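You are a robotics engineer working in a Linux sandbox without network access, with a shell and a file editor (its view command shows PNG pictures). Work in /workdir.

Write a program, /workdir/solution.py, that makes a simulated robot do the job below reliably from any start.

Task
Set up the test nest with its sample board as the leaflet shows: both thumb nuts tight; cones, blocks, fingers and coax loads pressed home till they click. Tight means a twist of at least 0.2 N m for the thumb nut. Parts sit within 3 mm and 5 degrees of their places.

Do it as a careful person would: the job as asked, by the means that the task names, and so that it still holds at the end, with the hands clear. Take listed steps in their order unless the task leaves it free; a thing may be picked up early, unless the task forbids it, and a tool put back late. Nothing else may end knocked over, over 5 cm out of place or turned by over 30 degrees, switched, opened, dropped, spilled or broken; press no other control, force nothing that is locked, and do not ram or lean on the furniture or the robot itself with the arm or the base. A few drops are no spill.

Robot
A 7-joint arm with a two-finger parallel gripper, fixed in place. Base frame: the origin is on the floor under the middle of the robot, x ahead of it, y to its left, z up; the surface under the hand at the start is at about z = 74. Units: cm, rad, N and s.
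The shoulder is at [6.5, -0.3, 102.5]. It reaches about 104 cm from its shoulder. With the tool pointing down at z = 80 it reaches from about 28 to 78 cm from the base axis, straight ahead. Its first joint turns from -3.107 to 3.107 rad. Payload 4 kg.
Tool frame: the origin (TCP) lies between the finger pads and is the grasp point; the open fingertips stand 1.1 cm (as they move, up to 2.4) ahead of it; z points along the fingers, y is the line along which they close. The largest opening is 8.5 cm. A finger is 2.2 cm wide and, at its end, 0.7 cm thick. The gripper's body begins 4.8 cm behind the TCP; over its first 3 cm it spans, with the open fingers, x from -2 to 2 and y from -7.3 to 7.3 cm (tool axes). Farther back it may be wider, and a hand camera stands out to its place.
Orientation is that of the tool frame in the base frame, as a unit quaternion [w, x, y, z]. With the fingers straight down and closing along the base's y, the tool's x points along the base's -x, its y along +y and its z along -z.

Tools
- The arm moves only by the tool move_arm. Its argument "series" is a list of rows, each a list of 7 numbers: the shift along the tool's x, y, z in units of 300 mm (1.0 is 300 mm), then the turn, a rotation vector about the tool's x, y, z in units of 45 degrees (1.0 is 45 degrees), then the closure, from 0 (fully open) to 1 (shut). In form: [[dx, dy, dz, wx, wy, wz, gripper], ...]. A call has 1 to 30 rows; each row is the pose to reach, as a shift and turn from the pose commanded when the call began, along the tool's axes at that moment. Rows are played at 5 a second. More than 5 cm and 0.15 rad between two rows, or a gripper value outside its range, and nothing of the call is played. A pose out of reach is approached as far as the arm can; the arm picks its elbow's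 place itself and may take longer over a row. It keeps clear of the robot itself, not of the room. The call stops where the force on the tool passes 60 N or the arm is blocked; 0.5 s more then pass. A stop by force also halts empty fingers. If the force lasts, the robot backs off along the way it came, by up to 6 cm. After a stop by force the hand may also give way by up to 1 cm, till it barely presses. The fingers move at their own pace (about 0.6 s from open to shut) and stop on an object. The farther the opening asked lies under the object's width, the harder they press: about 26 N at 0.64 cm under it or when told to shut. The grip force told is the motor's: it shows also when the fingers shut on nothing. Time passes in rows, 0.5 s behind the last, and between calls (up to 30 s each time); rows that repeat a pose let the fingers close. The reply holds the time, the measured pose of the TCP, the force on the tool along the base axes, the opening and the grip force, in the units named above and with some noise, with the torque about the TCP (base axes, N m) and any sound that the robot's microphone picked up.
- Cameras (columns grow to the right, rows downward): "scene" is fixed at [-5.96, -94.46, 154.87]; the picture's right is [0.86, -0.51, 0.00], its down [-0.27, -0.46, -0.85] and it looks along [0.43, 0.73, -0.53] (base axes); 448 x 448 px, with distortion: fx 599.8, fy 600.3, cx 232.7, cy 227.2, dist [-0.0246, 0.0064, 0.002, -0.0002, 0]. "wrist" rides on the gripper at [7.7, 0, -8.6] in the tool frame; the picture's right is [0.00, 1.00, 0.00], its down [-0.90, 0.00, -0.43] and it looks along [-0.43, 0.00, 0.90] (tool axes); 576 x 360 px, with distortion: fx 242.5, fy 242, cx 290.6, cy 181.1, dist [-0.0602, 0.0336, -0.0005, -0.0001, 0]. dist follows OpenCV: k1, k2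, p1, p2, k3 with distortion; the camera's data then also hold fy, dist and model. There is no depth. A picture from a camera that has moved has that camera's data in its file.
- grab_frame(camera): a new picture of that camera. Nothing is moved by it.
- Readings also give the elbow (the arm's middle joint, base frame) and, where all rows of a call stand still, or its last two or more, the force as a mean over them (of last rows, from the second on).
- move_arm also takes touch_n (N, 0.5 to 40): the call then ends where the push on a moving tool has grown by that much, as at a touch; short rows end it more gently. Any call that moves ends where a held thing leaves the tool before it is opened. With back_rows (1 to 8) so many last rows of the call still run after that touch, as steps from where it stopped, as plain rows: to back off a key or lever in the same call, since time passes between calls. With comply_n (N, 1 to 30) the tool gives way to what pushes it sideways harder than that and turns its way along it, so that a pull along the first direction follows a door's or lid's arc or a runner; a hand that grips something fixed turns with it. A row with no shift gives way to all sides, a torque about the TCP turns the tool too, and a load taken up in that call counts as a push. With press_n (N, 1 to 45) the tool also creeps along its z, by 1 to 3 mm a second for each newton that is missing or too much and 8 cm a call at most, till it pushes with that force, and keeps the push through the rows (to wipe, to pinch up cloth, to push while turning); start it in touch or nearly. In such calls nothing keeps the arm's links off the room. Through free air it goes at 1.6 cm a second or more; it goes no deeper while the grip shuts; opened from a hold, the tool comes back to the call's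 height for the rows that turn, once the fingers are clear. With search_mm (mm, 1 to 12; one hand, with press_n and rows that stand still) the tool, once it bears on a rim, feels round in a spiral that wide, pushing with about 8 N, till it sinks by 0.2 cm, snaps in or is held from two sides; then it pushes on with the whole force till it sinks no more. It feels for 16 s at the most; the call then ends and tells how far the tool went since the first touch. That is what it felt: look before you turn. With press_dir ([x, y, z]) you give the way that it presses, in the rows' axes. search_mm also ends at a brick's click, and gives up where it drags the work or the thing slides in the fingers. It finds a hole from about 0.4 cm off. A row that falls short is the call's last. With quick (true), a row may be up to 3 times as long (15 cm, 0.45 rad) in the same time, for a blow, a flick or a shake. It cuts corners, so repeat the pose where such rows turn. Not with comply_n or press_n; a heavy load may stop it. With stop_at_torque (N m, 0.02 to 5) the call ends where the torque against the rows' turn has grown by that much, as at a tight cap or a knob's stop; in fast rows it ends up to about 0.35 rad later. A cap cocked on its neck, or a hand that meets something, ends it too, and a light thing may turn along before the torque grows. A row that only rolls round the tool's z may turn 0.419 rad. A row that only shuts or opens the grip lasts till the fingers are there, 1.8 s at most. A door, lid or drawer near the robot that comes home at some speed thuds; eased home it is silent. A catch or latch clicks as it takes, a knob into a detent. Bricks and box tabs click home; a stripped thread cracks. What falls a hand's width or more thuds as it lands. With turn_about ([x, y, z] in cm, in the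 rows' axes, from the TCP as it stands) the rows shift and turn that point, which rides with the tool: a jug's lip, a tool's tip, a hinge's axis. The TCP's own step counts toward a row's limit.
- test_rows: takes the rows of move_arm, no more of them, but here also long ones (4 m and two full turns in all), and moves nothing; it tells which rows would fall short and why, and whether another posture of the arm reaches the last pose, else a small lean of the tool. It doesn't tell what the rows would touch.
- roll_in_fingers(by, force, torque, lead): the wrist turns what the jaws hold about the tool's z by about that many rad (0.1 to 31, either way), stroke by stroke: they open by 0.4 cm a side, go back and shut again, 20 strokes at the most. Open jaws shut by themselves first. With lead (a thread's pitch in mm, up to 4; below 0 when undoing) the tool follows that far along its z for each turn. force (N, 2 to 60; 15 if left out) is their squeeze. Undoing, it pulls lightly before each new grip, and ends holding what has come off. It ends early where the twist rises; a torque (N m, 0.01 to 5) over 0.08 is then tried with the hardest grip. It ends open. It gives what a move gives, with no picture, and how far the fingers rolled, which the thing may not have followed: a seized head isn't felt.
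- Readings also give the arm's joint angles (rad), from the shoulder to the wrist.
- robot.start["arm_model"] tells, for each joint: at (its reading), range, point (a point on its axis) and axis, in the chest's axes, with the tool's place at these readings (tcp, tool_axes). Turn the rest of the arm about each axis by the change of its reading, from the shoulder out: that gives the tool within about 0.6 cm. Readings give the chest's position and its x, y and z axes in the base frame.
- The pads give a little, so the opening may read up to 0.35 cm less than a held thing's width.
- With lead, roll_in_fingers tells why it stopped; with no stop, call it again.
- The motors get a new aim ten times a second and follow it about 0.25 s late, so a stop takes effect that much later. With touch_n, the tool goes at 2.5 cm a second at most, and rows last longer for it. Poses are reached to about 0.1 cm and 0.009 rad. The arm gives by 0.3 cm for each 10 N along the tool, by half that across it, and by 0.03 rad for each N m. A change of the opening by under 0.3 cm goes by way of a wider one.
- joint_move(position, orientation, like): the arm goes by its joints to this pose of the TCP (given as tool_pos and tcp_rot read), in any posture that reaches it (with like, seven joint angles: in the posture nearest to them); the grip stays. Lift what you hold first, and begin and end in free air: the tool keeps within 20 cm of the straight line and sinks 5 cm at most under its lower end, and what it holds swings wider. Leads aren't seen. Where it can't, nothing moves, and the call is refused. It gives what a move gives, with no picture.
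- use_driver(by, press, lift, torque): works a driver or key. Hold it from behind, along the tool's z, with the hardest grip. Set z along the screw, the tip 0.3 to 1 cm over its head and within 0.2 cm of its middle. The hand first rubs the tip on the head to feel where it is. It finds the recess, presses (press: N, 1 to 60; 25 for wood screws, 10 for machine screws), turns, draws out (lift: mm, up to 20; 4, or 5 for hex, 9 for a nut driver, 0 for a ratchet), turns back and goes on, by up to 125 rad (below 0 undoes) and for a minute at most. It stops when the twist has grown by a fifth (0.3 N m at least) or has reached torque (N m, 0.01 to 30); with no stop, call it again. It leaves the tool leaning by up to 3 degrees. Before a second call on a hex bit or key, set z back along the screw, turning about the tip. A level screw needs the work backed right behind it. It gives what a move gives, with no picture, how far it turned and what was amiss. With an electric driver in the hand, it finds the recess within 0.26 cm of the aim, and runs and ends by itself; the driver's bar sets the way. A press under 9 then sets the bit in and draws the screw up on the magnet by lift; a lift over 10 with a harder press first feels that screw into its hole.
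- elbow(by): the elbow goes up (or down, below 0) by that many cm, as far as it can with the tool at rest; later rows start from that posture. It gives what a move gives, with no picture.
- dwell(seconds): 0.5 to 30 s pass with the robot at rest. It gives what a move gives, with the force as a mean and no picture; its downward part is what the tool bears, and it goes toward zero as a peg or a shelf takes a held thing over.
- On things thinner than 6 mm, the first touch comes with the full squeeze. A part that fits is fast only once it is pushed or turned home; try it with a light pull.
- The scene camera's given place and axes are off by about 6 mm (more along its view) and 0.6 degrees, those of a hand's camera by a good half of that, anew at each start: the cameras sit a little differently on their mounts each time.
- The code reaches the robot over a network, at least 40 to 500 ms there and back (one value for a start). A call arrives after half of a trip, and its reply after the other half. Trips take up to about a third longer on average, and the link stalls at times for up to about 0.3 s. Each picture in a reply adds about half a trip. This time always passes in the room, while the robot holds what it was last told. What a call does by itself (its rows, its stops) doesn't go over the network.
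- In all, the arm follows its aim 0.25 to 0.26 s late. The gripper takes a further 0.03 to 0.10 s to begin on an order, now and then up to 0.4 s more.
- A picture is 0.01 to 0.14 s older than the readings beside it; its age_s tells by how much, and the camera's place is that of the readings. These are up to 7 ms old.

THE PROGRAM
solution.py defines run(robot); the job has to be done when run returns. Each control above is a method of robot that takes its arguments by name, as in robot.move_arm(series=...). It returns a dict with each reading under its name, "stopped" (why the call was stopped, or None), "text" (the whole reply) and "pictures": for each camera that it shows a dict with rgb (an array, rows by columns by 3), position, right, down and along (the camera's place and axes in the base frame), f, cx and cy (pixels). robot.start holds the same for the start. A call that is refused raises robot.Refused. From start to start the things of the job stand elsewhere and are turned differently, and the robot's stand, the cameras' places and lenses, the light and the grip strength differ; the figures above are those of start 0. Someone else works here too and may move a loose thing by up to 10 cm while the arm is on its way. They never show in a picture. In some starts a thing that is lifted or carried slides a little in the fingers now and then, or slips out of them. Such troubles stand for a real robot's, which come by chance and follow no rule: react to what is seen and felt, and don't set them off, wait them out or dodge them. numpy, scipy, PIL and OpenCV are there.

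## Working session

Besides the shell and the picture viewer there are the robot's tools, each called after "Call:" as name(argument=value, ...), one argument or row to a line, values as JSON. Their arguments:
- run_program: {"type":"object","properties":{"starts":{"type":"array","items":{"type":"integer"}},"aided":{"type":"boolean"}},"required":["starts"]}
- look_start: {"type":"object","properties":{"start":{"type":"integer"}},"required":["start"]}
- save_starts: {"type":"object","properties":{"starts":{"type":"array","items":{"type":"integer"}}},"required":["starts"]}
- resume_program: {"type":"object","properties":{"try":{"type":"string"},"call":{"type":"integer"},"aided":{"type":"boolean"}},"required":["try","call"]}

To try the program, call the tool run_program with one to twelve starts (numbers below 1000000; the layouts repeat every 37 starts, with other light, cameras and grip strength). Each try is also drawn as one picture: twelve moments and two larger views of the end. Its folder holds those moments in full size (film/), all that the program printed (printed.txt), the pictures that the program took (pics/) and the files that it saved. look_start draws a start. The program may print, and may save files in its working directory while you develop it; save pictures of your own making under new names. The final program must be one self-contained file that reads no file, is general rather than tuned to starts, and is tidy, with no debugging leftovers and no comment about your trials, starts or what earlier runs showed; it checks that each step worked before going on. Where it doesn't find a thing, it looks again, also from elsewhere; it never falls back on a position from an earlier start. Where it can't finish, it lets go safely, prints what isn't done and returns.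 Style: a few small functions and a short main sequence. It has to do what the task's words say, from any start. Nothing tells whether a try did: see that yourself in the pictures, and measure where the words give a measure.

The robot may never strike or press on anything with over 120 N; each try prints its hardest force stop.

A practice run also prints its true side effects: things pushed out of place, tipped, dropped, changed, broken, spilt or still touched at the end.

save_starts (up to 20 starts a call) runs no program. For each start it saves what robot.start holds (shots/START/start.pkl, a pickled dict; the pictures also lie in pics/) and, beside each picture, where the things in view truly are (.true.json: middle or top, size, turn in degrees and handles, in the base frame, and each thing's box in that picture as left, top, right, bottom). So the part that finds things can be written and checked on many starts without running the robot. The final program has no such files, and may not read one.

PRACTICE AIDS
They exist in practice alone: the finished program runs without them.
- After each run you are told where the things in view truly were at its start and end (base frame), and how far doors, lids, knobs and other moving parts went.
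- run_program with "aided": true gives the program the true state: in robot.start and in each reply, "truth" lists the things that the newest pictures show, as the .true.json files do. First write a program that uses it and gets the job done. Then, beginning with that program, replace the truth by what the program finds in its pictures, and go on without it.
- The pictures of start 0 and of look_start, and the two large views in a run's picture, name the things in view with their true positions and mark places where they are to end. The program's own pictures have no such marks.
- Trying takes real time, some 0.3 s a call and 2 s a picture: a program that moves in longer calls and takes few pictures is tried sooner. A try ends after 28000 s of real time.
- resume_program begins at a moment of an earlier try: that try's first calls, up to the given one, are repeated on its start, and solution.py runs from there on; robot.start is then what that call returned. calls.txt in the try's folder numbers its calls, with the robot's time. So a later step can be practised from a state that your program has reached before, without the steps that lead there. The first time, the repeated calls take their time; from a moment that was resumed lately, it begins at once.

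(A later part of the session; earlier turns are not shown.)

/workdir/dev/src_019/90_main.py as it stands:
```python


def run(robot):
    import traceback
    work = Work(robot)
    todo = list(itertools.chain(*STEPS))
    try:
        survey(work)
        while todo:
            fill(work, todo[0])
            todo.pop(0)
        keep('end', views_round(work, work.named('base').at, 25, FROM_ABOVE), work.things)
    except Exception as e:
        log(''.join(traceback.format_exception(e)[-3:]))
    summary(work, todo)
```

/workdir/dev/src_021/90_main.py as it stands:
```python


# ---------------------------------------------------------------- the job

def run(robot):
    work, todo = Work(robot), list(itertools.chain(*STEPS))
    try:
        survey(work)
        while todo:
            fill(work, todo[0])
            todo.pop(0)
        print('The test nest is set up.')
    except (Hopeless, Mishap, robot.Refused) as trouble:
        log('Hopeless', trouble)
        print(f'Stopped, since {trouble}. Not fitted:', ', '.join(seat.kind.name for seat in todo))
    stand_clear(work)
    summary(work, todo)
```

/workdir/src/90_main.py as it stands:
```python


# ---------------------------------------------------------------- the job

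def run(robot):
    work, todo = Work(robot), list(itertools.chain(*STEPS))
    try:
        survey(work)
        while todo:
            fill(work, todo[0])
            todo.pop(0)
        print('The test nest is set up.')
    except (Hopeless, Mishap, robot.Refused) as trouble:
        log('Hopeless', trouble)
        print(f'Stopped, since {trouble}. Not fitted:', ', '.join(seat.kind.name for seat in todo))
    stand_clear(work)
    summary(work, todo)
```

Call:
run_program(
  starts=[35,32],
)

```text
start 35: the program ran to its end; ended at 1488 s after 563 calls; force stops 0; side effects: none; picture: runs/022_start35/film.png
truly, at the start (base frame, cm): test nest base middle [45.8, -2.5, 79.3], turned -153.0 degrees; sample board middle [36.2, -25.5, 76.2], turned -93.0 degrees; spacer sleeve middle [59.5, 45.6, 76.5], turned -27.0 degrees; spacer sleeve middle [51.7, 35.6, 76.5], turned -148.0 degrees; press plate middle [49.5, -30.5, 76.0], turned -90.0 degrees; guide cone middle [37.0, 38.0, 78.8], turned -90.0 degrees; guide cone middle [37.0, 33.0, 78.8], turned -90.0 degrees; guide cone middle [37.0, 28.0, 78.8], turned -90.0 degrees; guide cone middle [37.0, 23.0, 78.8], turned -90.0 degrees; probe block middle [68.3, 11.0, 75.3], turned 167.0 degrees; probe block middle [45.4, 12.5, 75.3], turned -110.0 degrees; probe block middle [54.5, 23.3, 75.3], turned 98.0 degrees; probe block middle [53.2, 30.0, 75.3], turned 152.0 degrees; thumb nut middle [57.2, -45.9, 74.7], turned 161.0 degrees; thumb nut middle [59.6, -33.9, 74.7], turned -14.0 degrees; push finger middle [60.8, 19.6, 74.7], turned 88.0 degrees
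truly, at the end (base frame, cm): test nest base middle [45.8, -2.5, 79.3], turned -153.0 degrees; sample board middle [45.8, -2.5, 80.7], turned -153.0 degrees; spacer sleeve middle [36.5, -7.3, 79.9], turned -73.0 degrees; press plate middle [45.9, -2.5, 82.8], turned 27.0 degrees; guide cone middle [52.4, -1.4, 78.8], turned -137.0 degrees; guide cone middle [41.0, -7.2, 78.8], turned -138.0 degrees; thumb nut middle [55.2, 2.3, 83.9], turned -180.0 degrees; thumb nut middle [36.5, -7.3, 83.9], turned -18.0 degrees; push finger middle [41.4, -3.3, 82.5], turned 32.0 degrees; push finger middle [42.6, -5.7, 82.5], turned -168.0 degrees; push finger middle [49.2, 0.7, 82.5], turned -17.0 degrees; push finger middle [50.4, -1.6, 82.5], turned -153.0 degrees; coax load middle [46.2, 3.3, 78.9], turned -130.0 degrees; coax load middle [40.9, 0.6, 78.9], turned 140.0 degrees
The test nest is set up.
left 0  cpu 108 seeks 0 0 []

start 32: the program ran to its end; ended at 1805 s after 758 calls; force stops 0; side effects: none; picture: runs/022_start32/film.png
truly, at the start (base frame, cm): test nest base middle [48.8, 21.5, 79.3], turned -38.0 degrees; sample board middle [36.8, -3.4, 75.9], turned -131.0 degrees; spacer sleeve middle [58.8, 57.6, 76.5], turned 111.0 degrees; spacer sleeve middle [57.3, 43.2, 76.5], turned 114.0 degrees; press plate middle [49.5, -10.5, 76.0], turned -90.0 degrees; guide cone middle [37.0, 58.0, 78.8], turned -90.0 degrees; guide cone middle [37.0, 53.0, 78.8], turned -90.0 degrees; guide cone middle [37.0, 48.0, 78.8], turned -90.0 degrees; guide cone middle [37.0, 43.0, 78.8], turned -90.0 degrees; probe block middle [53.6, 58.2, 75.3], turned 102.0 degrees; probe block middle [65.4, 62.0, 75.3], turned -63.0 degrees; probe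 block middle [31.4, 47.8, 75.3], turned 99.0 degrees; probe block middle [32.1, 41.8, 75.3], turned -42.0 degrees; thumb nut middle [63.7, -1.0, 74.7], turned -123.0 degrees; thumb nut middle [40.1, -24.5, 74.7], turned 141.0 degrees; push finger middle [74.4, 55.6, 74.7], turned 177.0 degrees
truly, at the end (base frame, cm): test nest base middle [48.8, 21.5, 79.3], turned -38.0 degrees; sample board middle [48.8, 21.5, 80.7], turned -39.0 degrees; spacer sleeve middle [57.1, 14.9, 79.9], turned 89.0 degrees; spacer sleeve middle [40.6, 28.0, 79.9], turned 105.0 degrees; press plate middle [48.9, 21.5, 82.8], turned -38.0 degrees; guide cone middle [52.6, 15.9, 78.8], turned -128.0 degrees; guide cone middle [42.6, 23.9, 78.8], turned -112.0 degrees; probe block middle [45.9, 23.8, 78.7], turned 142.0 degrees; probe block middle [47.9, 22.3, 78.7], turned 141.0 degrees; probe block middle [49.8, 20.7, 78.7], turned 142.0 degrees; probe block middle [51.8, 19.2, 78.7], turned -38.0 degrees; thumb nut middle [40.6, 28.0, 83.9], turned -106.0 degrees; thumb nut middle [57.1, 15.0, 83.9], turned 166.0 degrees; push finger middle [44.7, 23.2, 82.5], turned 120.0 degrees; push finger middle [51.6, 17.7, 82.5], turned 155.0 degrees; push finger middle [46.3, 25.2, 82.5], turned -128.0 degrees
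The test nest is set up.
left 0  cpu 164 seeks 8 2 ['MISHAP the arm was stopped on its way (stopped in row 7: the held thin', 'MISHAP the arm was stopped on its way (the held thing left the tool; t']
```

```bash
cd /workdir && python3 dev/sum.py 022; grep -c leant runs/022_start*/trace.txt; grep -il "touch\|lean" runs/022_start*/printed.txt; cat src/90_main.py dev/inject.py > dev/run_i.py; dev/build.sh dev/run_i.py
```

```text
== start 32
[yellow block direct t=269.0] MISHAP the arm was stopped on its way (the held thing left the tool; the commanded pose is now the measured one) t=288.1 [ 51.63 -25.74 [023_mishap]
  seek yellow block 3 [(0.83, array([ 47.13, -34.03, 75.06]), 0.99, False)] 74.11 ('TRUE', []) [024_seek]
  seek yellow block 6 [(0.74, array([ 47.14, -34.04, 75.06]), 1.0),] 79.72 ('TRUE', []) [025_seek]
[red block staging t=388.6]  hold 0.68 3.86 [-0.17 0. -0.1 ] [-0. -0.82 0. ] 0.99 [032_hold]
[green block direct t=488.2]  see green block 1 0.07 [ 0.07 0.01 -0. ] 0.05 [042_see]
  note not there None 
  seek green block 3 [(0.74, array([30.84, 47.75, 75.06]), 1.0),] 88.55 ('TRUE', []) [043_seek]
  seek green block 6 [(0.72, array([30.83, 47.77, 75.06]), 0.99, False)] 94.78 ('TRUE', []) [044_seek]
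[sleeve staging 0.44 t=674.4]  hold 0.75 4.82 [-0.13 0.02 -0.16] [-0.01 0.2 -0. ] 2.01 [060_hold]
[plate direct 0.61 t=736.6]  hold 0.68 23.90 [-0.13 0.02 0.67] [-0.02 0.55 -0.01] 5.01 [068_hold]
[nut direct 0.73 t=768.6]  search [-0.09 0.01 0.62] [-0.1 0.1 0. ] 2.59 [went: [-0.16, -0.01, -0.85]', 'it sank and bears again, or is held from two sides; the c 
[finger direct 3.50 t=1241.0] MISHAP the arm was stopped on its way (the held thing left the tool; the commanded pose is now the measured one) t=1271.2 [57.19 9.49 9 [083_mishap]
  seek finger 3 [(0.71, array([61.02, 5.15, 74.69]), 1.38, False)] 121.73 ('TRUE', []) [084_seek]
  seek finger 6 [(0.68, array([61.04, 5.15, 74.69]), 6.94, False)] 126.38 ('TRUE', []) [085_seek]
[finger staging 1.84 t=1515.2]  seek finger 3 [(0.72, array([55.43, 36.08, 74.69]), 8.45, False)] 145.27 ('TRUE', []) [103_seek]
  seek finger 6 [(0.73, array([55.43, 36.1 , 74.69]), 3.84, False)] 148.86 ('TRUE', []) [104_seek]
== start 35
[plate direct 0.63 t=530.8]  hold 0.78 3.98 [ 0.04 -0.01 -0.06] [-0. -0.05 0.07] 4.97 [050_hold]
[nut direct 0.74 t=785.2]  hold 0.81 3.54 [-0.21 0.01 -0.02] [ 0.04 -0.31 -0. ] 2.54 [058_hold]
[finger direct 3.37 t=1151.1]  hold 0.83 3.17 [-0.2 -0.01 0.13] [ 0.04 3.93 -0.03] 1.32 [073_hold]
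runs/022_start32/trace.txt:0
runs/022_start35/trace.txt:0
1779 solution.py
```

Call:
run_program(
  starts=[59,63,70,72,38,40,42,44,46,48,50,52],
  aided=true,
)

```text
start 59: the program ran to its end; ended at 4062 s after 1223 calls; force stops 0; side effects: none; picture: runs/023_start59/film.png
truly, at the start (base frame, cm): test nest base middle [41.6, -4.2, 79.3], turned 174.0 degrees; sample board middle [27.9, -27.6, 74.8], turned -89.0 degrees; spacer sleeve middle [49.7, 44.4, 76.5], turned -63.0 degrees; spacer sleeve middle [39.9, 11.8, 76.5], turned 122.0 degrees; press plate middle [44.5, -30.5, 76.0], turned -90.0 degrees; guide cone middle [32.0, 38.0, 78.8], turned -90.0 degrees; guide cone middle [32.0, 33.0, 78.8], turned -90.0 degrees; guide cone middle [32.0, 28.0, 78.8], turned -90.0 degrees; guide cone middle [32.0, 23.0, 78.8], turned -90.0 degrees; probe block middle [60.3, 15.8, 75.3], turned -99.0 degrees; probe block middle [57.1, 42.1, 75.3], turned 19.0 degrees; probe block middle [48.8, 9.9, 75.3], turned 114.0 degrees; probe block middle [66.1, 26.5, 75.3], turned -137.0 degrees; thumb nut middle [58.7, 10.0, 74.7], turned -144.0 degrees; thumb nut middle [58.8, -33.5, 74.7], turned -48.0 degrees; push finger middle [50.3, 27.7, 74.7], turned 18.0 degrees
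truly, at the end (base frame, cm): test nest base middle [41.6, -4.3, 79.3], turned 174.0 degrees; sample board middle [41.6, -4.3, 80.7], turned 174.0 degrees; spacer sleeve middle [31.2, -3.1, 79.9], turned -118.0 degrees; spacer sleeve middle [52.0, -5.5, 79.9], turned 106.0 degrees; press plate middle [41.6, -4.2, 82.8], turned -6.0 degrees; guide cone middle [35.0, -5.5, 78.8], turned -156.0 degrees; guide cone middle [48.1, -3.0, 78.8], turned -141.0 degrees; guide cone middle [35.4, -1.6, 78.8], turned 143.0 degrees; guide cone middle [47.7, -7.0, 78.8], turned -143.0 degrees; probe block middle [45.3, -4.7, 78.7], turned 174.0 degrees; probe block middle [42.8, -4.4, 78.7], turned -6.0 degrees; probe block middle [40.3, -4.1, 78.7], turned 174.0 degrees; probe block middle [37.8, -3.8, 78.7], turned 174.0 degrees; thumb nut middle [52.0, -5.4, 83.9], turned 169.0 degrees; thumb nut middle [31.1, -3.1, 83.9], turned -55.0 degrees; push finger middle [45.8, -6.0, 82.5], turned -94.0 degrees
The test nest is set up.
left 0  cpu 942 seeks 30 10 ['MISHAP dropped t=230.1 [48.1  -3.04 83.35] 6.05', 'MISHAP the arm was stopped on its way (stopped in row 9: the held thin', 'MISHAP dropped t=703.4 [45.68 -2.35 89.09] 5.99']

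start 63: the program ran to its end; ended at 2485 s after 1041 calls; force stops 0; side effects: none; picture: runs/023_start63/film.png
truly, at the start (base frame, cm): test nest base middle [62.9, 1.5, 79.3], turned -164.0 degrees; sample board middle [43.8, -21.1, 74.8], turned -66.0 degrees; spacer sleeve middle [73.5, 22.7, 76.5], turned 105.0 degrees; spacer sleeve middle [60.8, 23.6, 76.5], turned 13.0 degrees; press plate middle [59.5, -35.5, 76.0], turned -90.0 degrees; guide cone middle [47.0, 33.0, 78.8], turned -90.0 degrees; guide cone middle [47.0, 28.0, 78.8], turned -90.0 degrees; guide cone middle [47.0, 23.0, 78.8], turned -90.0 degrees; guide cone middle [47.0, 18.0, 78.8], turned -90.0 degrees; probe block middle [50.2, 47.3, 75.3], turned -24.0 degrees; probe block middle [40.1, 26.8, 75.3], turned 123.0 degrees; probe block middle [41.7, 6.4, 75.3], turned 137.0 degrees; probe block middle [63.9, 14.2, 75.3], turned 104.0 degrees; thumb nut middle [42.8, -43.4, 74.7], turned -19.0 degrees; thumb nut middle [74.4, -24.1, 74.7], turned -45.0 degrees; push finger middle [49.7, 39.3, 74.7], turned 56.0 degrees
truly, at the end (base frame, cm): test nest base middle [62.9, 1.5, 79.3], turned -163.0 degrees; sample board middle [62.9, 1.5, 80.7], turned -163.0 degrees; spacer sleeve middle [73.0, 4.5, 79.9], turned 92.0 degrees; spacer sleeve middle [52.9, -1.5, 79.9], turned -16.0 degrees; press plate middle [63.0, 1.6, 82.8], turned 17.0 degrees; guide cone middle [69.6, 1.4, 78.8], turned -137.0 degrees; guide cone middle [57.4, -2.2, 78.8], turned -120.0 degrees; thumb nut middle [73.0, 4.5, 83.9], turned -43.0 degrees; thumb nut middle [52.9, -1.5, 83.9], turned -45.0 degrees; push finger middle [66.8, 4.1, 82.5], turned 30.0 degrees; push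 finger middle [67.6, 1.6, 82.5], turned -164.0 degrees; push finger middle [58.4, 1.6, 82.5], turned -104.0 degrees; push finger middle [59.1, -0.9, 82.5], turned -178.0 degrees; coax load middle [58.6, 5.5, 78.9], turned 39.0 degrees; coax load middle [64.4, 7.2, 78.9], turned -142.0 degrees; leaflet middle [91.8, 3.3, 87.3], turned -86.0 degrees
The test nest is set up.
left 0  cpu 809 seeks 19 7 ['MISHAP dropped t=155.9 [56.17 12.56 86.28] 6.02', 'MISHAP dropped t=382.2 [61.35 30.08 88.88] 6.01', 'MISHAP dropped t=534.6 [63.82 12.78 88.79] 5.97']

start 70: the program ran to its end; ended at 2176 s after 851 calls; force stops 0; side effects: none; picture: runs/023_start70/film.png
truly, at the start (base frame, cm): test nest base middle [59.2, -5.5, 79.3], turned -90.0 degrees; sample board middle [41.9, -39.5, 76.1], turned -72.0 degrees; spacer sleeve middle [64.7, 14.9, 76.5], turned -45.0 degrees; spacer sleeve middle [55.6, 23.0, 76.5], turned 74.0 degrees; press plate middle [54.5, -35.5, 76.0], turned -90.0 degrees; guide cone middle [42.0, 33.0, 78.8], turned -90.0 degrees; guide cone middle [42.0, 28.0, 78.8], turned -90.0 degrees; guide cone middle [42.0, 23.0, 78.8], turned -90.0 degrees; guide cone middle [42.0, 18.0, 78.8], turned -90.0 degrees; probe block middle [39.8, 7.7, 75.3], turned -34.0 degrees; probe block middle [53.3, 29.4, 75.3], turned 47.0 degrees; probe block middle [49.2, 41.8, 75.3], turned 57.0 degrees; probe block middle [61.3, 32.2, 75.3], turned -176.0 degrees; thumb nut middle [72.8, -1.2, 74.7], turned 164.0 degrees; thumb nut middle [39.8, -23.1, 74.7], turned 116.0 degrees; push finger middle [36.0, 31.9, 74.7], turned -162.0 degrees
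truly, at the end (base frame, cm): test nest base middle [59.2, -5.5, 79.3], turned -90.0 degrees; sample board middle [59.3, -5.6, 80.7], turned -90.0 degrees; spacer sleeve middle [59.2, -16.1, 79.9], turned -76.0 degrees; spacer sleeve middle [59.3, 4.9, 79.9], turned 59.0 degrees; press plate middle [59.3, -5.6, 82.8], turned -90.0 degrees; guide cone middle [57.2, -11.9, 78.8], turned -44.0 degrees; guide cone middle [57.3, 0.9, 78.8], turned -120.0 degrees; thumb nut middle [59.2, -16.0, 83.9], turned -48.0 degrees; thumb nut middle [59.3, 5.0, 83.9], turned 133.0 degrees; push finger middle [58.0, -1.2, 82.5], turned 134.0 degrees; push finger middle [60.6, -10.0, 82.5], turned -61.0 degrees; push finger middle [58.0, -10.0, 82.5], turned -169.0 degrees; push finger middle [60.6, -1.2, 82.5], turned -13.0 degrees; coax load middle [54.2, -8.5, 78.9], turned 110.0 degrees; coax load middle [54.2, -2.5, 78.9], turned -24.0 degrees; leaflet middle [88.6, -6.8, 87.3], turned -84.0 degrees
The test nest is set up.
left 0  cpu 573 seeks 14 4 ['MISHAP dropped t=177.1 [ 61.22 -12.07  83.59] 5.98', 'MISHAP dropped t=487.9 [52.43 37.27 91.78] 5.97', 'MISHAP dropped t=998.7 [ 59.39 -16.11  89.01] 5.95']

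start 72: the program ran to its end; ended at 3268 s after 1178 calls; force stops 0; side effects: none; picture: runs/023_start72/film.png
truly, at the start (base frame, cm): test nest base middle [45.8, -2.5, 79.3], turned -153.0 degrees; sample board middle [36.2, -25.5, 76.2], turned -93.0 degrees; spacer sleeve middle [59.5, 45.6, 76.5], turned -27.0 degrees; spacer sleeve middle [51.7, 35.6, 76.5], turned -148.0 degrees; press plate middle [49.5, -30.5, 76.0], turned -90.0 degrees; guide cone middle [37.0, 38.0, 78.8], turned -90.0 degrees; guide cone middle [37.0, 33.0, 78.8], turned -90.0 degrees; guide cone middle [37.0, 28.0, 78.8], turned -90.0 degrees; guide cone middle [37.0, 23.0, 78.8], turned -90.0 degrees; probe block middle [68.3, 11.0, 75.3], turned 167.0 degrees; probe block middle [45.4, 12.5, 75.3], turned -110.0 degrees; probe block middle [54.5, 23.3, 75.3], turned 98.0 degrees; probe block middle [53.2, 30.0, 75.3], turned 152.0 degrees; thumb nut middle [57.2, -45.9, 74.7], turned 161.0 degrees; thumb nut middle [59.6, -33.9, 74.7], turned -14.0 degrees; push finger middle [60.8, 19.6, 74.7], turned 88.0 degrees
truly, at the end (base frame, cm): test nest base middle [45.8, -2.5, 79.3], turned -153.0 degrees; sample board middle [45.9, -2.5, 80.7], turned -153.0 degrees; spacer sleeve middle [55.2, 2.2, 79.9], turned -60.0 degrees; spacer sleeve middle [36.4, -7.3, 79.9], turned -86.0 degrees; press plate middle [45.9, -2.5, 82.8], turned 27.0 degrees; guide cone middle [39.2, -3.7, 78.8], turned -5.0 degrees; guide cone middle [52.4, -1.4, 78.8], turned -137.0 degrees; guide cone middle [50.6, 2.2, 78.8], turned -123.0 degrees; guide cone middle [41.0, -7.2, 78.8], turned -136.0 degrees; thumb nut middle [55.2, 2.2, 83.9], turned 174.0 degrees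; thumb nut middle [36.5, -7.3, 83.9], turned -15.0 degrees; push finger middle [39.7, -22.6, 74.7], turned -79.0 degrees; push finger middle [41.1, 10.8, 74.7], turned 161.0 degrees; push finger middle [41.4, -3.4, 82.5], turned -41.0 degrees; push finger middle [56.8, 19.6, 74.7], turned 57.0 degrees; coax load middle [62.9, -7.6, 75.2], turned -140.0 degrees
Stopped, since the finger could not be fitted. Not fitted: finger, finger, finger, finger, load, load
left 6 finger cpu 965 seeks 30 14 ['MISHAP dropped t=202.0 [47.65 21.3  89.54] 5.91', 'MISHAP dropped t=527.1 [ 41.92 -17.05  91.3 ] 0.00', 'MISHAP dropped t=692.5 [55.23  2.14 90.92] 6.01'] Hopeless the finger could not be fitted

start 38: the program ran to its end; ended at 3317 s after 1291 calls; force stops 0; side effects: none; picture: runs/023_start38/film.png
truly, at the start (base frame, cm): test nest base middle [54.5, -1.9, 79.3], turned 133.0 degrees; sample board middle [47.2, -39.8, 75.7], turned -110.0 degrees; spacer sleeve middle [64.9, 19.9, 76.5], turned -100.0 degrees; spacer sleeve middle [61.5, 44.1, 76.5], turned -78.0 degrees; press plate middle [59.5, -30.5, 76.0], turned -90.0 degrees; guide cone middle [47.0, 38.0, 78.8], turned -90.0 degrees; guide cone middle [47.0, 33.0, 78.8], turned -90.0 degrees; guide cone middle [47.0, 28.0, 78.8], turned -90.0 degrees; guide cone middle [47.0, 23.0, 78.8], turned -90.0 degrees; probe block middle [42.4, 44.5, 75.3], turned 108.0 degrees; probe block middle [75.3, 32.7, 75.3], turned 23.0 degrees; probe block middle [73.2, 14.6, 75.3], turned 43.0 degrees; probe block middle [63.5, 28.7, 75.3], turned 86.0 degrees; thumb nut middle [46.9, -19.3, 74.7], turned 2.0 degrees; thumb nut middle [72.5, -7.7, 74.7], turned 16.0 degrees; push finger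 middle [55.1, 23.5, 74.7], turned 159.0 degrees
truly, at the end (base frame, cm): test nest base middle [54.5, -1.9, 79.3], turned 133.0 degrees; sample board middle [54.6, -1.9, 80.7], turned 133.0 degrees; spacer sleeve middle [47.5, 5.8, 79.9], turned -98.0 degrees; spacer sleeve middle [61.7, -9.6, 79.9], turned -127.0 degrees; press plate middle [54.6, -1.9, 82.8], turned -47.0 degrees; guide cone middle [60.4, -5.2, 78.8], turned -137.0 degrees; guide cone middle [51.7, 4.2, 78.8], turned -112.0 degrees; guide cone middle [57.4, -8.0, 78.8], turned -137.0 degrees; guide cone middle [48.7, 1.4, 78.8], turned -123.0 degrees; thumb nut middle [47.4, 5.8, 83.9], turned -18.0 degrees; thumb nut middle [61.7, -9.6, 83.9], turned -19.0 degrees; push finger middle [50.6, 0.4, 82.5], turned -67.0 degrees; push finger middle [52.5, 2.2, 82.5], turned -118.0 degrees; push finger middle [56.6, -6.0, 82.5], turned 113.0 degrees; push finger middle [58.5, -4.3, 82.5], turned 86.0 degrees; coax load middle [60.2, -0.7, 78.9], turned 155.0 degrees
The test nest is set up.
left 0  cpu 1009 seeks 34 10 ['MISHAP dropped t=117.9 [54.74 19.19 86.38] 5.99', 'MISHAP dropped t=530.1 [57.07 -4.65 88.73] 5.99', 'MISHAP dropped t=661.9 [55.29 -2.88 85.77] 5.99']

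start 40: the program ran to its end; ended at 5271 s after 1594 calls; force stops 0; side effects: none; picture: runs/023_start40/film.png
truly, at the start (base frame, cm): test nest base middle [50.1, 1.8, 79.3], turned -4.0 degrees; sample board middle [40.1, -35.9, 75.6], turned -102.0 degrees; spacer sleeve middle [67.4, 40.0, 76.5], turned 119.0 degrees; spacer sleeve middle [49.8, 41.6, 76.5], turned 137.0 degrees; press plate middle [49.5, -25.5, 76.0], turned -90.0 degrees; guide cone middle [37.0, 43.0, 78.8], turned -90.0 degrees; guide cone middle [37.0, 38.0, 78.8], turned -90.0 degrees; guide cone middle [37.0, 33.0, 78.8], turned -90.0 degrees; guide cone middle [37.0, 28.0, 78.8], turned -90.0 degrees; probe block middle [61.5, 39.4, 75.3], turned -122.0 degrees; probe block middle [59.8, 29.4, 75.3], turned -62.0 degrees; probe block middle [48.4, 20.1, 75.3], turned 170.0 degrees; probe block middle [58.8, 47.5, 75.3], turned 162.0 degrees; thumb nut middle [63.7, -23.9, 74.7], turned -92.0 degrees; thumb nut middle [74.9, -32.6, 74.7], turned -176.0 degrees; push finger middle [46.6, 13.4, 74.7], turned -173.0 degrees
truly, at the end (base frame, cm): test nest base middle [50.1, 1.8, 79.3], turned -4.0 degrees; sample board middle [50.1, 1.8, 80.7], turned -4.0 degrees; spacer sleeve middle [39.7, 2.6, 79.9], turned 101.0 degrees; press plate middle [50.2, 1.8, 82.8], turned 176.0 degrees; guide cone middle [43.6, 0.3, 78.8], turned -140.0 degrees; guide cone middle [56.3, -0.6, 78.8], turned 11.0 degrees; guide cone middle [43.9, 4.3, 78.8], turned -124.0 degrees; thumb nut middle [60.6, 1.1, 83.9], turned -81.0 degrees; thumb nut middle [39.6, 2.6, 83.9], turned -162.0 degrees; push finger middle [54.6, 2.7, 82.5], turned -139.0 degrees; push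 finger middle [45.7, 0.8, 82.5], turned 131.0 degrees; push finger middle [54.4, 0.2, 82.5], turned 162.0 degrees; push finger middle [45.9, 3.4, 82.5], turned -139.0 degrees; coax load middle [52.7, -3.4, 78.9], turned -124.0 degrees; coax load middle [46.7, -3.0, 78.9], turned 50.0 degrees; leaflet middle [83.6, 11.2, 87.3], turned -79.0 degrees
The test nest is set up.
left 0  cpu 1940 seeks 46 10 ['MISHAP dropped t=236.6 [56.22 -0.71 83.4 ] 5.99', 'MISHAP dropped t=431.5 [53.56  7.54 85.93] 5.99', 'MISHAP dropped t=646.9 [53.83  1.36 82.79] 5.98']

start 42: the program ran to its end; ended at 4034 s after 1254 calls; force stops 0; side effects: none; picture: runs/023_start42/film.png
truly, at the start (base frame, cm): test nest base middle [56.8, -2.3, 79.3], turned -12.0 degrees; sample board middle [58.4, -48.2, 74.6], turned 179.0 degrees; spacer sleeve middle [54.6, 43.0, 76.5], turned 32.0 degrees; spacer sleeve middle [64.4, 15.9, 76.5], turned 174.0 degrees; press plate middle [54.4, -30.3, 76.0], turned -88.0 degrees; guide cone middle [42.0, 38.0, 78.8], turned -90.0 degrees; guide cone middle [42.0, 33.0, 78.8], turned -90.0 degrees; guide cone middle [42.0, 28.0, 78.8], turned -90.0 degrees; guide cone middle [42.0, 23.0, 78.8], turned -90.0 degrees; probe block middle [77.8, 31.7, 75.3], turned 106.0 degrees; probe block middle [36.1, 32.5, 75.3], turned 30.0 degrees; probe block middle [64.6, 22.0, 75.3], turned 124.0 degrees; probe block middle [61.8, 43.0, 75.3], turned -158.0 degrees; thumb nut middle [77.5, -32.6, 74.7], turned 90.0 degrees; thumb nut middle [73.3, -27.4, 74.7], turned 99.0 degrees; push finger middle [53.3, 15.9, 74.7], turned 144.0 degrees
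truly, at the end (base frame, cm): test nest base middle [56.8, -2.3, 79.3], turned -12.0 degrees; sample board middle [56.8, -2.3, 80.7], turned -12.0 degrees; spacer sleeve middle [46.5, -0.3, 79.9], turned -9.0 degrees; spacer sleeve middle [67.1, -4.4, 79.9], turned 108.0 degrees; press plate middle [56.8, -2.3, 82.8], turned -12.0 degrees; guide cone middle [62.7, -5.6, 78.8], turned -148.0 degrees; guide cone middle [50.1, -3.0, 78.8], turned -131.0 degrees; thumb nut middle [67.1, -4.4, 83.9], turned 74.0 degrees; thumb nut middle [46.5, -0.2, 83.9], turned 90.0 degrees; push finger middle [61.4, -1.9, 82.5], turned 4.0 degrees; push finger middle [52.8, -0.1, 82.5], turned -102.0 degrees; push finger middle [52.3, -2.7, 82.5], turned 82.0 degrees; push finger middle [60.9, -4.4, 82.5], turned 153.0 degrees; coax load middle [52.8, -6.6, 78.9], turned -33.0 degrees; coax load middle [58.7, -7.8, 78.9], turned 56.0 degrees; leaflet middle [86.6, 3.7, 87.3], turned -87.0 degrees
The test nest is set up.
left 0  cpu 961 seeks 32 8 ['MISHAP dropped t=291.6 [59.43 14.07 88.98] 5.96', 'MISHAP dropped t=546.6 [55.49 -2.08 82.87] 5.95', 'MISHAP dropped t=996.1 [64.15 14.2  85.83] 5.98']

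start 44: the program ran to its end; ended at 3960 s after 1159 calls; force stops 0; side effects: none; picture: runs/023_start44/film.png
truly, at the start (base frame, cm): test nest base middle [41.9, 11.8, 79.3], turned 113.0 degrees; sample board middle [33.1, -7.8, 74.6], turned 177.0 degrees; spacer sleeve middle [26.5, 42.5, 76.5], turned 147.0 degrees; spacer sleeve middle [60.9, 10.6, 76.5], turned 46.0 degrees; press plate middle [44.5, -20.5, 76.0], turned -90.0 degrees; guide cone middle [32.0, 48.0, 78.8], turned -90.0 degrees; guide cone middle [32.0, 43.0, 78.8], turned -90.0 degrees; guide cone middle [32.0, 38.0, 78.8], turned -90.0 degrees; guide cone middle [32.0, 33.0, 78.8], turned -90.0 degrees; probe block middle [26.9, 56.2, 75.3], turned -48.0 degrees; probe block middle [49.7, 40.7, 75.3], turned -88.0 degrees; probe block middle [61.3, 4.6, 75.3], turned -14.0 degrees; probe block middle [26.1, 12.8, 75.3], turned 137.0 degrees; thumb nut middle [58.0, 20.5, 74.7], turned -84.0 degrees; thumb nut middle [61.4, -25.6, 74.7], turned -4.0 degrees; push finger middle [44.4, 32.9, 74.7], turned -56.0 degrees
truly, at the end (base frame, cm): test nest base middle [41.9, 11.8, 79.3], turned 112.0 degrees; sample board middle [41.9, 11.8, 80.7], turned 113.0 degrees; spacer sleeve middle [45.9, 2.1, 79.9], turned 94.0 degrees; spacer sleeve middle [37.9, 21.5, 79.9], turned 48.0 degrees; press plate middle [41.8, 11.9, 82.8], turned -68.0 degrees; guide cone middle [42.4, 5.1, 78.8], turned -143.0 degrees; guide cone middle [46.1, 6.6, 78.8], turned -143.0 degrees; guide cone middle [37.6, 17.0, 78.8], turned -113.0 degrees; guide cone middle [41.3, 18.5, 78.8], turned -22.0 degrees; thumb nut middle [45.8, 2.1, 83.9], turned -132.0 degrees; thumb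 nut middle [37.9, 21.5, 83.9], turned 23.0 degrees; push finger middle [39.0, 15.4, 82.5], turned -113.0 degrees; push finger middle [44.7, 8.3, 82.5], turned -70.0 degrees; push finger middle [41.4, 16.4, 82.5], turned -27.0 degrees; push finger middle [42.3, 7.3, 82.5], turned -159.0 degrees; coax load middle [47.6, 10.9, 78.9], turned 28.0 degrees
The test nest is set up.
left 0  cpu 982 seeks 26 7 ['MISHAP dropped t=196.9 [36.37 23.37 92.48] 5.98', 'MISHAP dropped t=470.4 [36.13 47.28 89.07] 6.01', 'MISHAP dropped t=825.8 [41.35 13.01 82.69] 6.01']

start 46: the program did not end by itself; ended at 1258 s after 534 calls; force stops 0; side effects: none; picture: runs/023_start46/film.png
truly, at the start (base frame, cm): test nest base middle [39.0, -26.9, 79.3], turned 124.0 degrees; sample board middle [29.6, -73.3, 74.6], turned -116.0 degrees; spacer sleeve middle [59.2, -17.3, 76.5], turned 137.0 degrees; spacer sleeve middle [62.0, -34.1, 76.5], turned -161.0 degrees; press plate middle [17.0, -53.0, 76.0], turned -135.0 degrees; guide cone middle [56.6, 4.3, 78.8], turned -135.0 degrees; guide cone middle [53.0, 0.7, 78.8], turned -135.0 degrees; guide cone middle [49.5, -2.8, 78.8], turned -135.0 degrees; guide cone middle [46.0, -6.4, 78.8], turned -135.0 degrees; probe block middle [66.5, -19.5, 75.3], turned 157.0 degrees; probe block middle [61.5, -26.5, 75.3], turned -178.0 degrees; probe block middle [26.8, -31.9, 75.3], turned -5.0 degrees; probe block middle [60.4, -5.4, 75.3], turned 102.0 degrees; thumb nut middle [25.9, -60.7, 74.7], turned 59.0 degrees; thumb nut middle [32.9, -77.2, 74.7], turned 6.0 degrees; push finger middle [53.3, -24.8, 74.7], turned -156.0 degrees
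truly, at the end (base frame, cm): test nest base middle [39.0, -26.9, 79.3], turned 124.0 degrees; sample board middle [39.0, -27.0, 80.7], turned 124.0 degrees; spacer sleeve middle [48.6, -15.8, 75.0], turned 135.0 degrees; spacer sleeve middle [44.8, -35.7, 79.9], turned -151.0 degrees; press plate middle [17.0, -53.0, 76.0], turned -135.0 degrees; guide cone middle [37.2, -20.5, 78.8], turned 64.0 degrees; guide cone middle [33.8, -22.7, 78.8], turned -176.0 degrees; guide cone middle [44.3, -31.2, 78.8], turned -160.0 degrees; push finger middle [53.3, -24.8, 74.7], turned -156.0 degrees; push finger middle [74.7, -3.1, 74.7], turned -164.0 degrees; push finger middle [50.2, -17.3, 74.7], turned -26.0 degrees

start 48: the program ran to its end; ended at 1864 s after 672 calls; force stops 0; side effects: none; picture: runs/023_start48/film.png
truly, at the start (base frame, cm): test nest base middle [52.7, 17.3, 79.3], turned -178.0 degrees; sample board middle [68.6, -35.2, 74.6], turned 106.0 degrees; spacer sleeve middle [48.9, 42.3, 76.5], turned 152.0 degrees; spacer sleeve middle [57.5, 35.4, 76.5], turned 58.0 degrees; press plate middle [49.5, -20.5, 76.0], turned -90.0 degrees; guide cone middle [37.0, 48.0, 78.8], turned -90.0 degrees; guide cone middle [37.0, 43.0, 78.8], turned -90.0 degrees; guide cone middle [37.0, 38.0, 78.8], turned -90.0 degrees; guide cone middle [37.0, 33.0, 78.8], turned -90.0 degrees; probe block middle [52.8, 30.6, 75.3], turned 175.0 degrees; probe block middle [39.2, 57.7, 75.3], turned -117.0 degrees; probe block middle [34.7, 13.7, 75.3], turned -76.0 degrees; probe block middle [33.8, 60.1, 75.3], turned 70.0 degrees; thumb nut middle [44.3, 4.3, 74.7], turned -5.0 degrees; thumb nut middle [38.3, -7.0, 74.7], turned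 -59.0 degrees; push finger middle [58.1, 29.1, 74.7], turned -71.0 degrees
truly, at the end (base frame, cm): test nest base middle [52.7, 17.3, 79.3], turned -178.0 degrees; sample board middle [90.7, -6.4, 74.6], turned 104.0 degrees; spacer sleeve middle [48.9, 42.3, 76.5], turned 152.0 degrees; spacer sleeve middle [57.5, 35.4, 76.5], turned 58.0 degrees; press plate middle [49.5, -20.5, 76.0], turned -90.0 degrees; guide cone middle [46.2, 19.2, 78.9], turned -176.0 degrees; guide cone middle [59.0, 19.4, 78.8], turned -119.0 degrees; guide cone middle [46.2, 15.1, 78.8], turned -117.0 degrees; guide cone middle [59.1, 15.4, 78.8], turned -119.0 degrees; probe block middle [56.4, 17.4, 78.7], turned -179.0 degrees; probe block middle [53.9, 17.3, 78.7], turned -179.0 degrees; probe block middle [51.4, 17.2, 78.7], turned 2.0 degrees; probe block middle [48.9, 17.2, 78.7], turned 2.0 degrees; thumb nut middle [44.3, 4.3, 74.7], turned -5.0 degrees; thumb nut middle [38.3, -7.0, 74.7], turned -59.0 degrees; push finger middle [58.1, 29.1, 74.7], turned -71.0 degrees
Stopped, since there is no way to take the board. Not fitted: board, sleeve, sleeve, plate, nut, nut, finger, finger, finger, finger, load, load
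left 12 board cpu 524 seeks 28 10 ['MISHAP dropped t=258.9 [45.95 25.97 86.48] 5.97', 'MISHAP dropped t=444.6 [56.36 17.27 82.63] 5.93', 'MISHAP dropped t=772.0 [49.05 17.1  82.73] 5.99'] Hopeless there is no way to take the board

start 50: the program ran to its end; ended at 6161 s after 1666 calls; force stops 0; side effects: none; picture: runs/023_start50/film.png
truly, at the start (base frame, cm): test nest base middle [48.1, 9.4, 79.3], turned -30.0 degrees; sample board middle [39.7, -19.8, 75.8], turned 85.0 degrees; spacer sleeve middle [58.5, 29.0, 76.5], turned -59.0 degrees; spacer sleeve middle [68.8, -2.2, 76.5], turned 104.0 degrees; press plate middle [54.4, -20.5, 76.0], turned -89.0 degrees; guide cone middle [42.0, 48.0, 78.8], turned -90.0 degrees; guide cone middle [42.0, 43.0, 78.8], turned -90.0 degrees; guide cone middle [42.0, 38.0, 78.8], turned -90.0 degrees; guide cone middle [42.0, 33.0, 78.8], turned -90.0 degrees; probe block middle [60.3, 50.2, 75.3], turned 10.0 degrees; probe block middle [59.8, 58.8, 75.3], turned 139.0 degrees; probe block middle [46.3, 25.4, 75.3], turned 135.0 degrees; probe block middle [69.0, 48.5, 75.3], turned -16.0 degrees; thumb nut middle [66.3, 6.8, 74.7], turned 7.0 degrees; thumb nut middle [47.9, -29.6, 74.7], turned 154.0 degrees; push finger middle [54.9, 50.2, 74.7], turned -127.0 degrees
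truly, at the end (base frame, cm): test nest base middle [48.1, 9.2, 79.3], turned -30.0 degrees; sample board middle [48.1, 9.2, 80.7], turned -30.0 degrees; spacer sleeve middle [39.1, 14.5, 79.9], turned -60.0 degrees; press plate middle [48.1, 9.1, 82.8], turned -30.0 degrees; guide cone middle [54.6, 7.7, 78.9], turned -136.0 degrees; guide cone middle [43.6, 14.2, 78.8], turned -121.0 degrees; thumb nut middle [39.0, 14.5, 83.9], turned -7.0 degrees; thumb nut middle [57.1, 3.9, 83.9], turned -125.0 degrees; push finger middle [52.5, 8.0, 82.5], turned -150.0 degrees; push finger middle [51.2, 5.8, 82.5], turned 135.0 degrees; push finger middle [45.0, 12.5, 82.5], turned -3.0 degrees; push finger middle [43.7, 10.2, 82.5], turned 165.0 degrees; coax load middle [42.9, 6.4, 78.9], turned 152.0 degrees; coax load middle [48.1, 3.4, 78.9], turned -167.0 degrees; leaflet middle [86.8, 1.3, 87.3], turned -94.0 degrees
The test nest is set up.
left 0  cpu 1908 seeks 50 9 ['MISHAP dropped t=261.5 [52.73  4.19 83.28] 6.01', 'MISHAP dropped t=652.7 [46.96  9.89 82.72] 5.99', 'MISHAP dropped t=1263.9 [51.21  7.33 88.73] 6.01']

start 52: the program ran to its end; ended at 4725 s after 1289 calls; force stops 0; side effects: none; picture: runs/023_start52/film.png
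truly, at the start (base frame, cm): test nest base middle [53.1, 8.4, 79.3], turned 78.0 degrees; sample board middle [32.6, -31.6, 74.6], turned 111.0 degrees; spacer sleeve middle [30.9, 41.8, 76.5], turned 7.0 degrees; spacer sleeve middle [33.2, 16.2, 76.5], turned -132.0 degrees; press plate middle [49.5, -20.5, 76.0], turned -90.0 degrees; guide cone middle [37.0, 48.0, 78.8], turned -90.0 degrees; guide cone middle [37.0, 43.0, 78.8], turned -90.0 degrees; guide cone middle [37.0, 38.0, 78.8], turned -90.0 degrees; guide cone middle [37.0, 33.0, 78.8], turned -90.0 degrees; probe block middle [34.5, 4.2, 75.3], turned -81.0 degrees; probe block middle [70.1, 25.2, 75.3], turned 0.0 degrees; probe block middle [51.2, 27.2, 75.3], turned 30.0 degrees; probe block middle [58.9, 25.9, 75.3], turned -29.0 degrees; thumb nut middle [69.1, -0.6, 74.7], turned -131.0 degrees; thumb nut middle [37.6, -32.3, 74.7], turned -39.0 degrees; push finger middle [47.0, 56.2, 74.7], turned -95.0 degrees
truly, at the end (base frame, cm): test nest base middle [53.1, 8.4, 79.3], turned 78.0 degrees; sample board middle [62.5, 5.6, 74.4], turned 79.0 degrees; spacer sleeve middle [30.9, 41.8, 76.5], turned 7.0 degrees; spacer sleeve middle [33.2, 16.2, 76.5], turned -132.0 degrees; press plate middle [49.5, -20.5, 76.0], turned -90.0 degrees; guide cone middle [52.5, 15.1, 78.8], turned -132.0 degrees; guide cone middle [53.7, 1.7, 78.8], turned -147.0 degrees; guide cone middle [56.4, 14.3, 78.8], turned 34.0 degrees; guide cone middle [49.8, 2.6, 78.8], turned -132.0 degrees; probe block middle [52.3, 4.7, 78.7], turned -102.0 degrees; probe block middle [52.9, 7.2, 78.7], turned 78.0 degrees; probe block middle [53.4, 9.6, 78.7], turned 78.0 degrees; probe block middle [53.9, 12.1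, 78.7], turned -102.0 degrees; thumb nut middle [69.1, -0.6, 74.7], turned -131.0 degrees; thumb nut middle [37.6, -32.3, 74.7], turned -39.0 degrees; push finger middle [47.0, 56.2, 74.7], turned -95.0 degrees
Stopped, since the board could not be fitted. Not fitted: board, sleeve, sleeve, plate, nut, nut, finger, finger, finger, finger, load, load
left 12 board cpu 2426 seeks 58 3 ['MISHAP dropped t=248.6 [42.96 33.49 92.45] 5.92', 'MISHAP dropped t=639.3 [53.03  7.22 85.38] 5.98', 'Hopeless the board could not be fitted'] Hopeless the board could not be fitted
```

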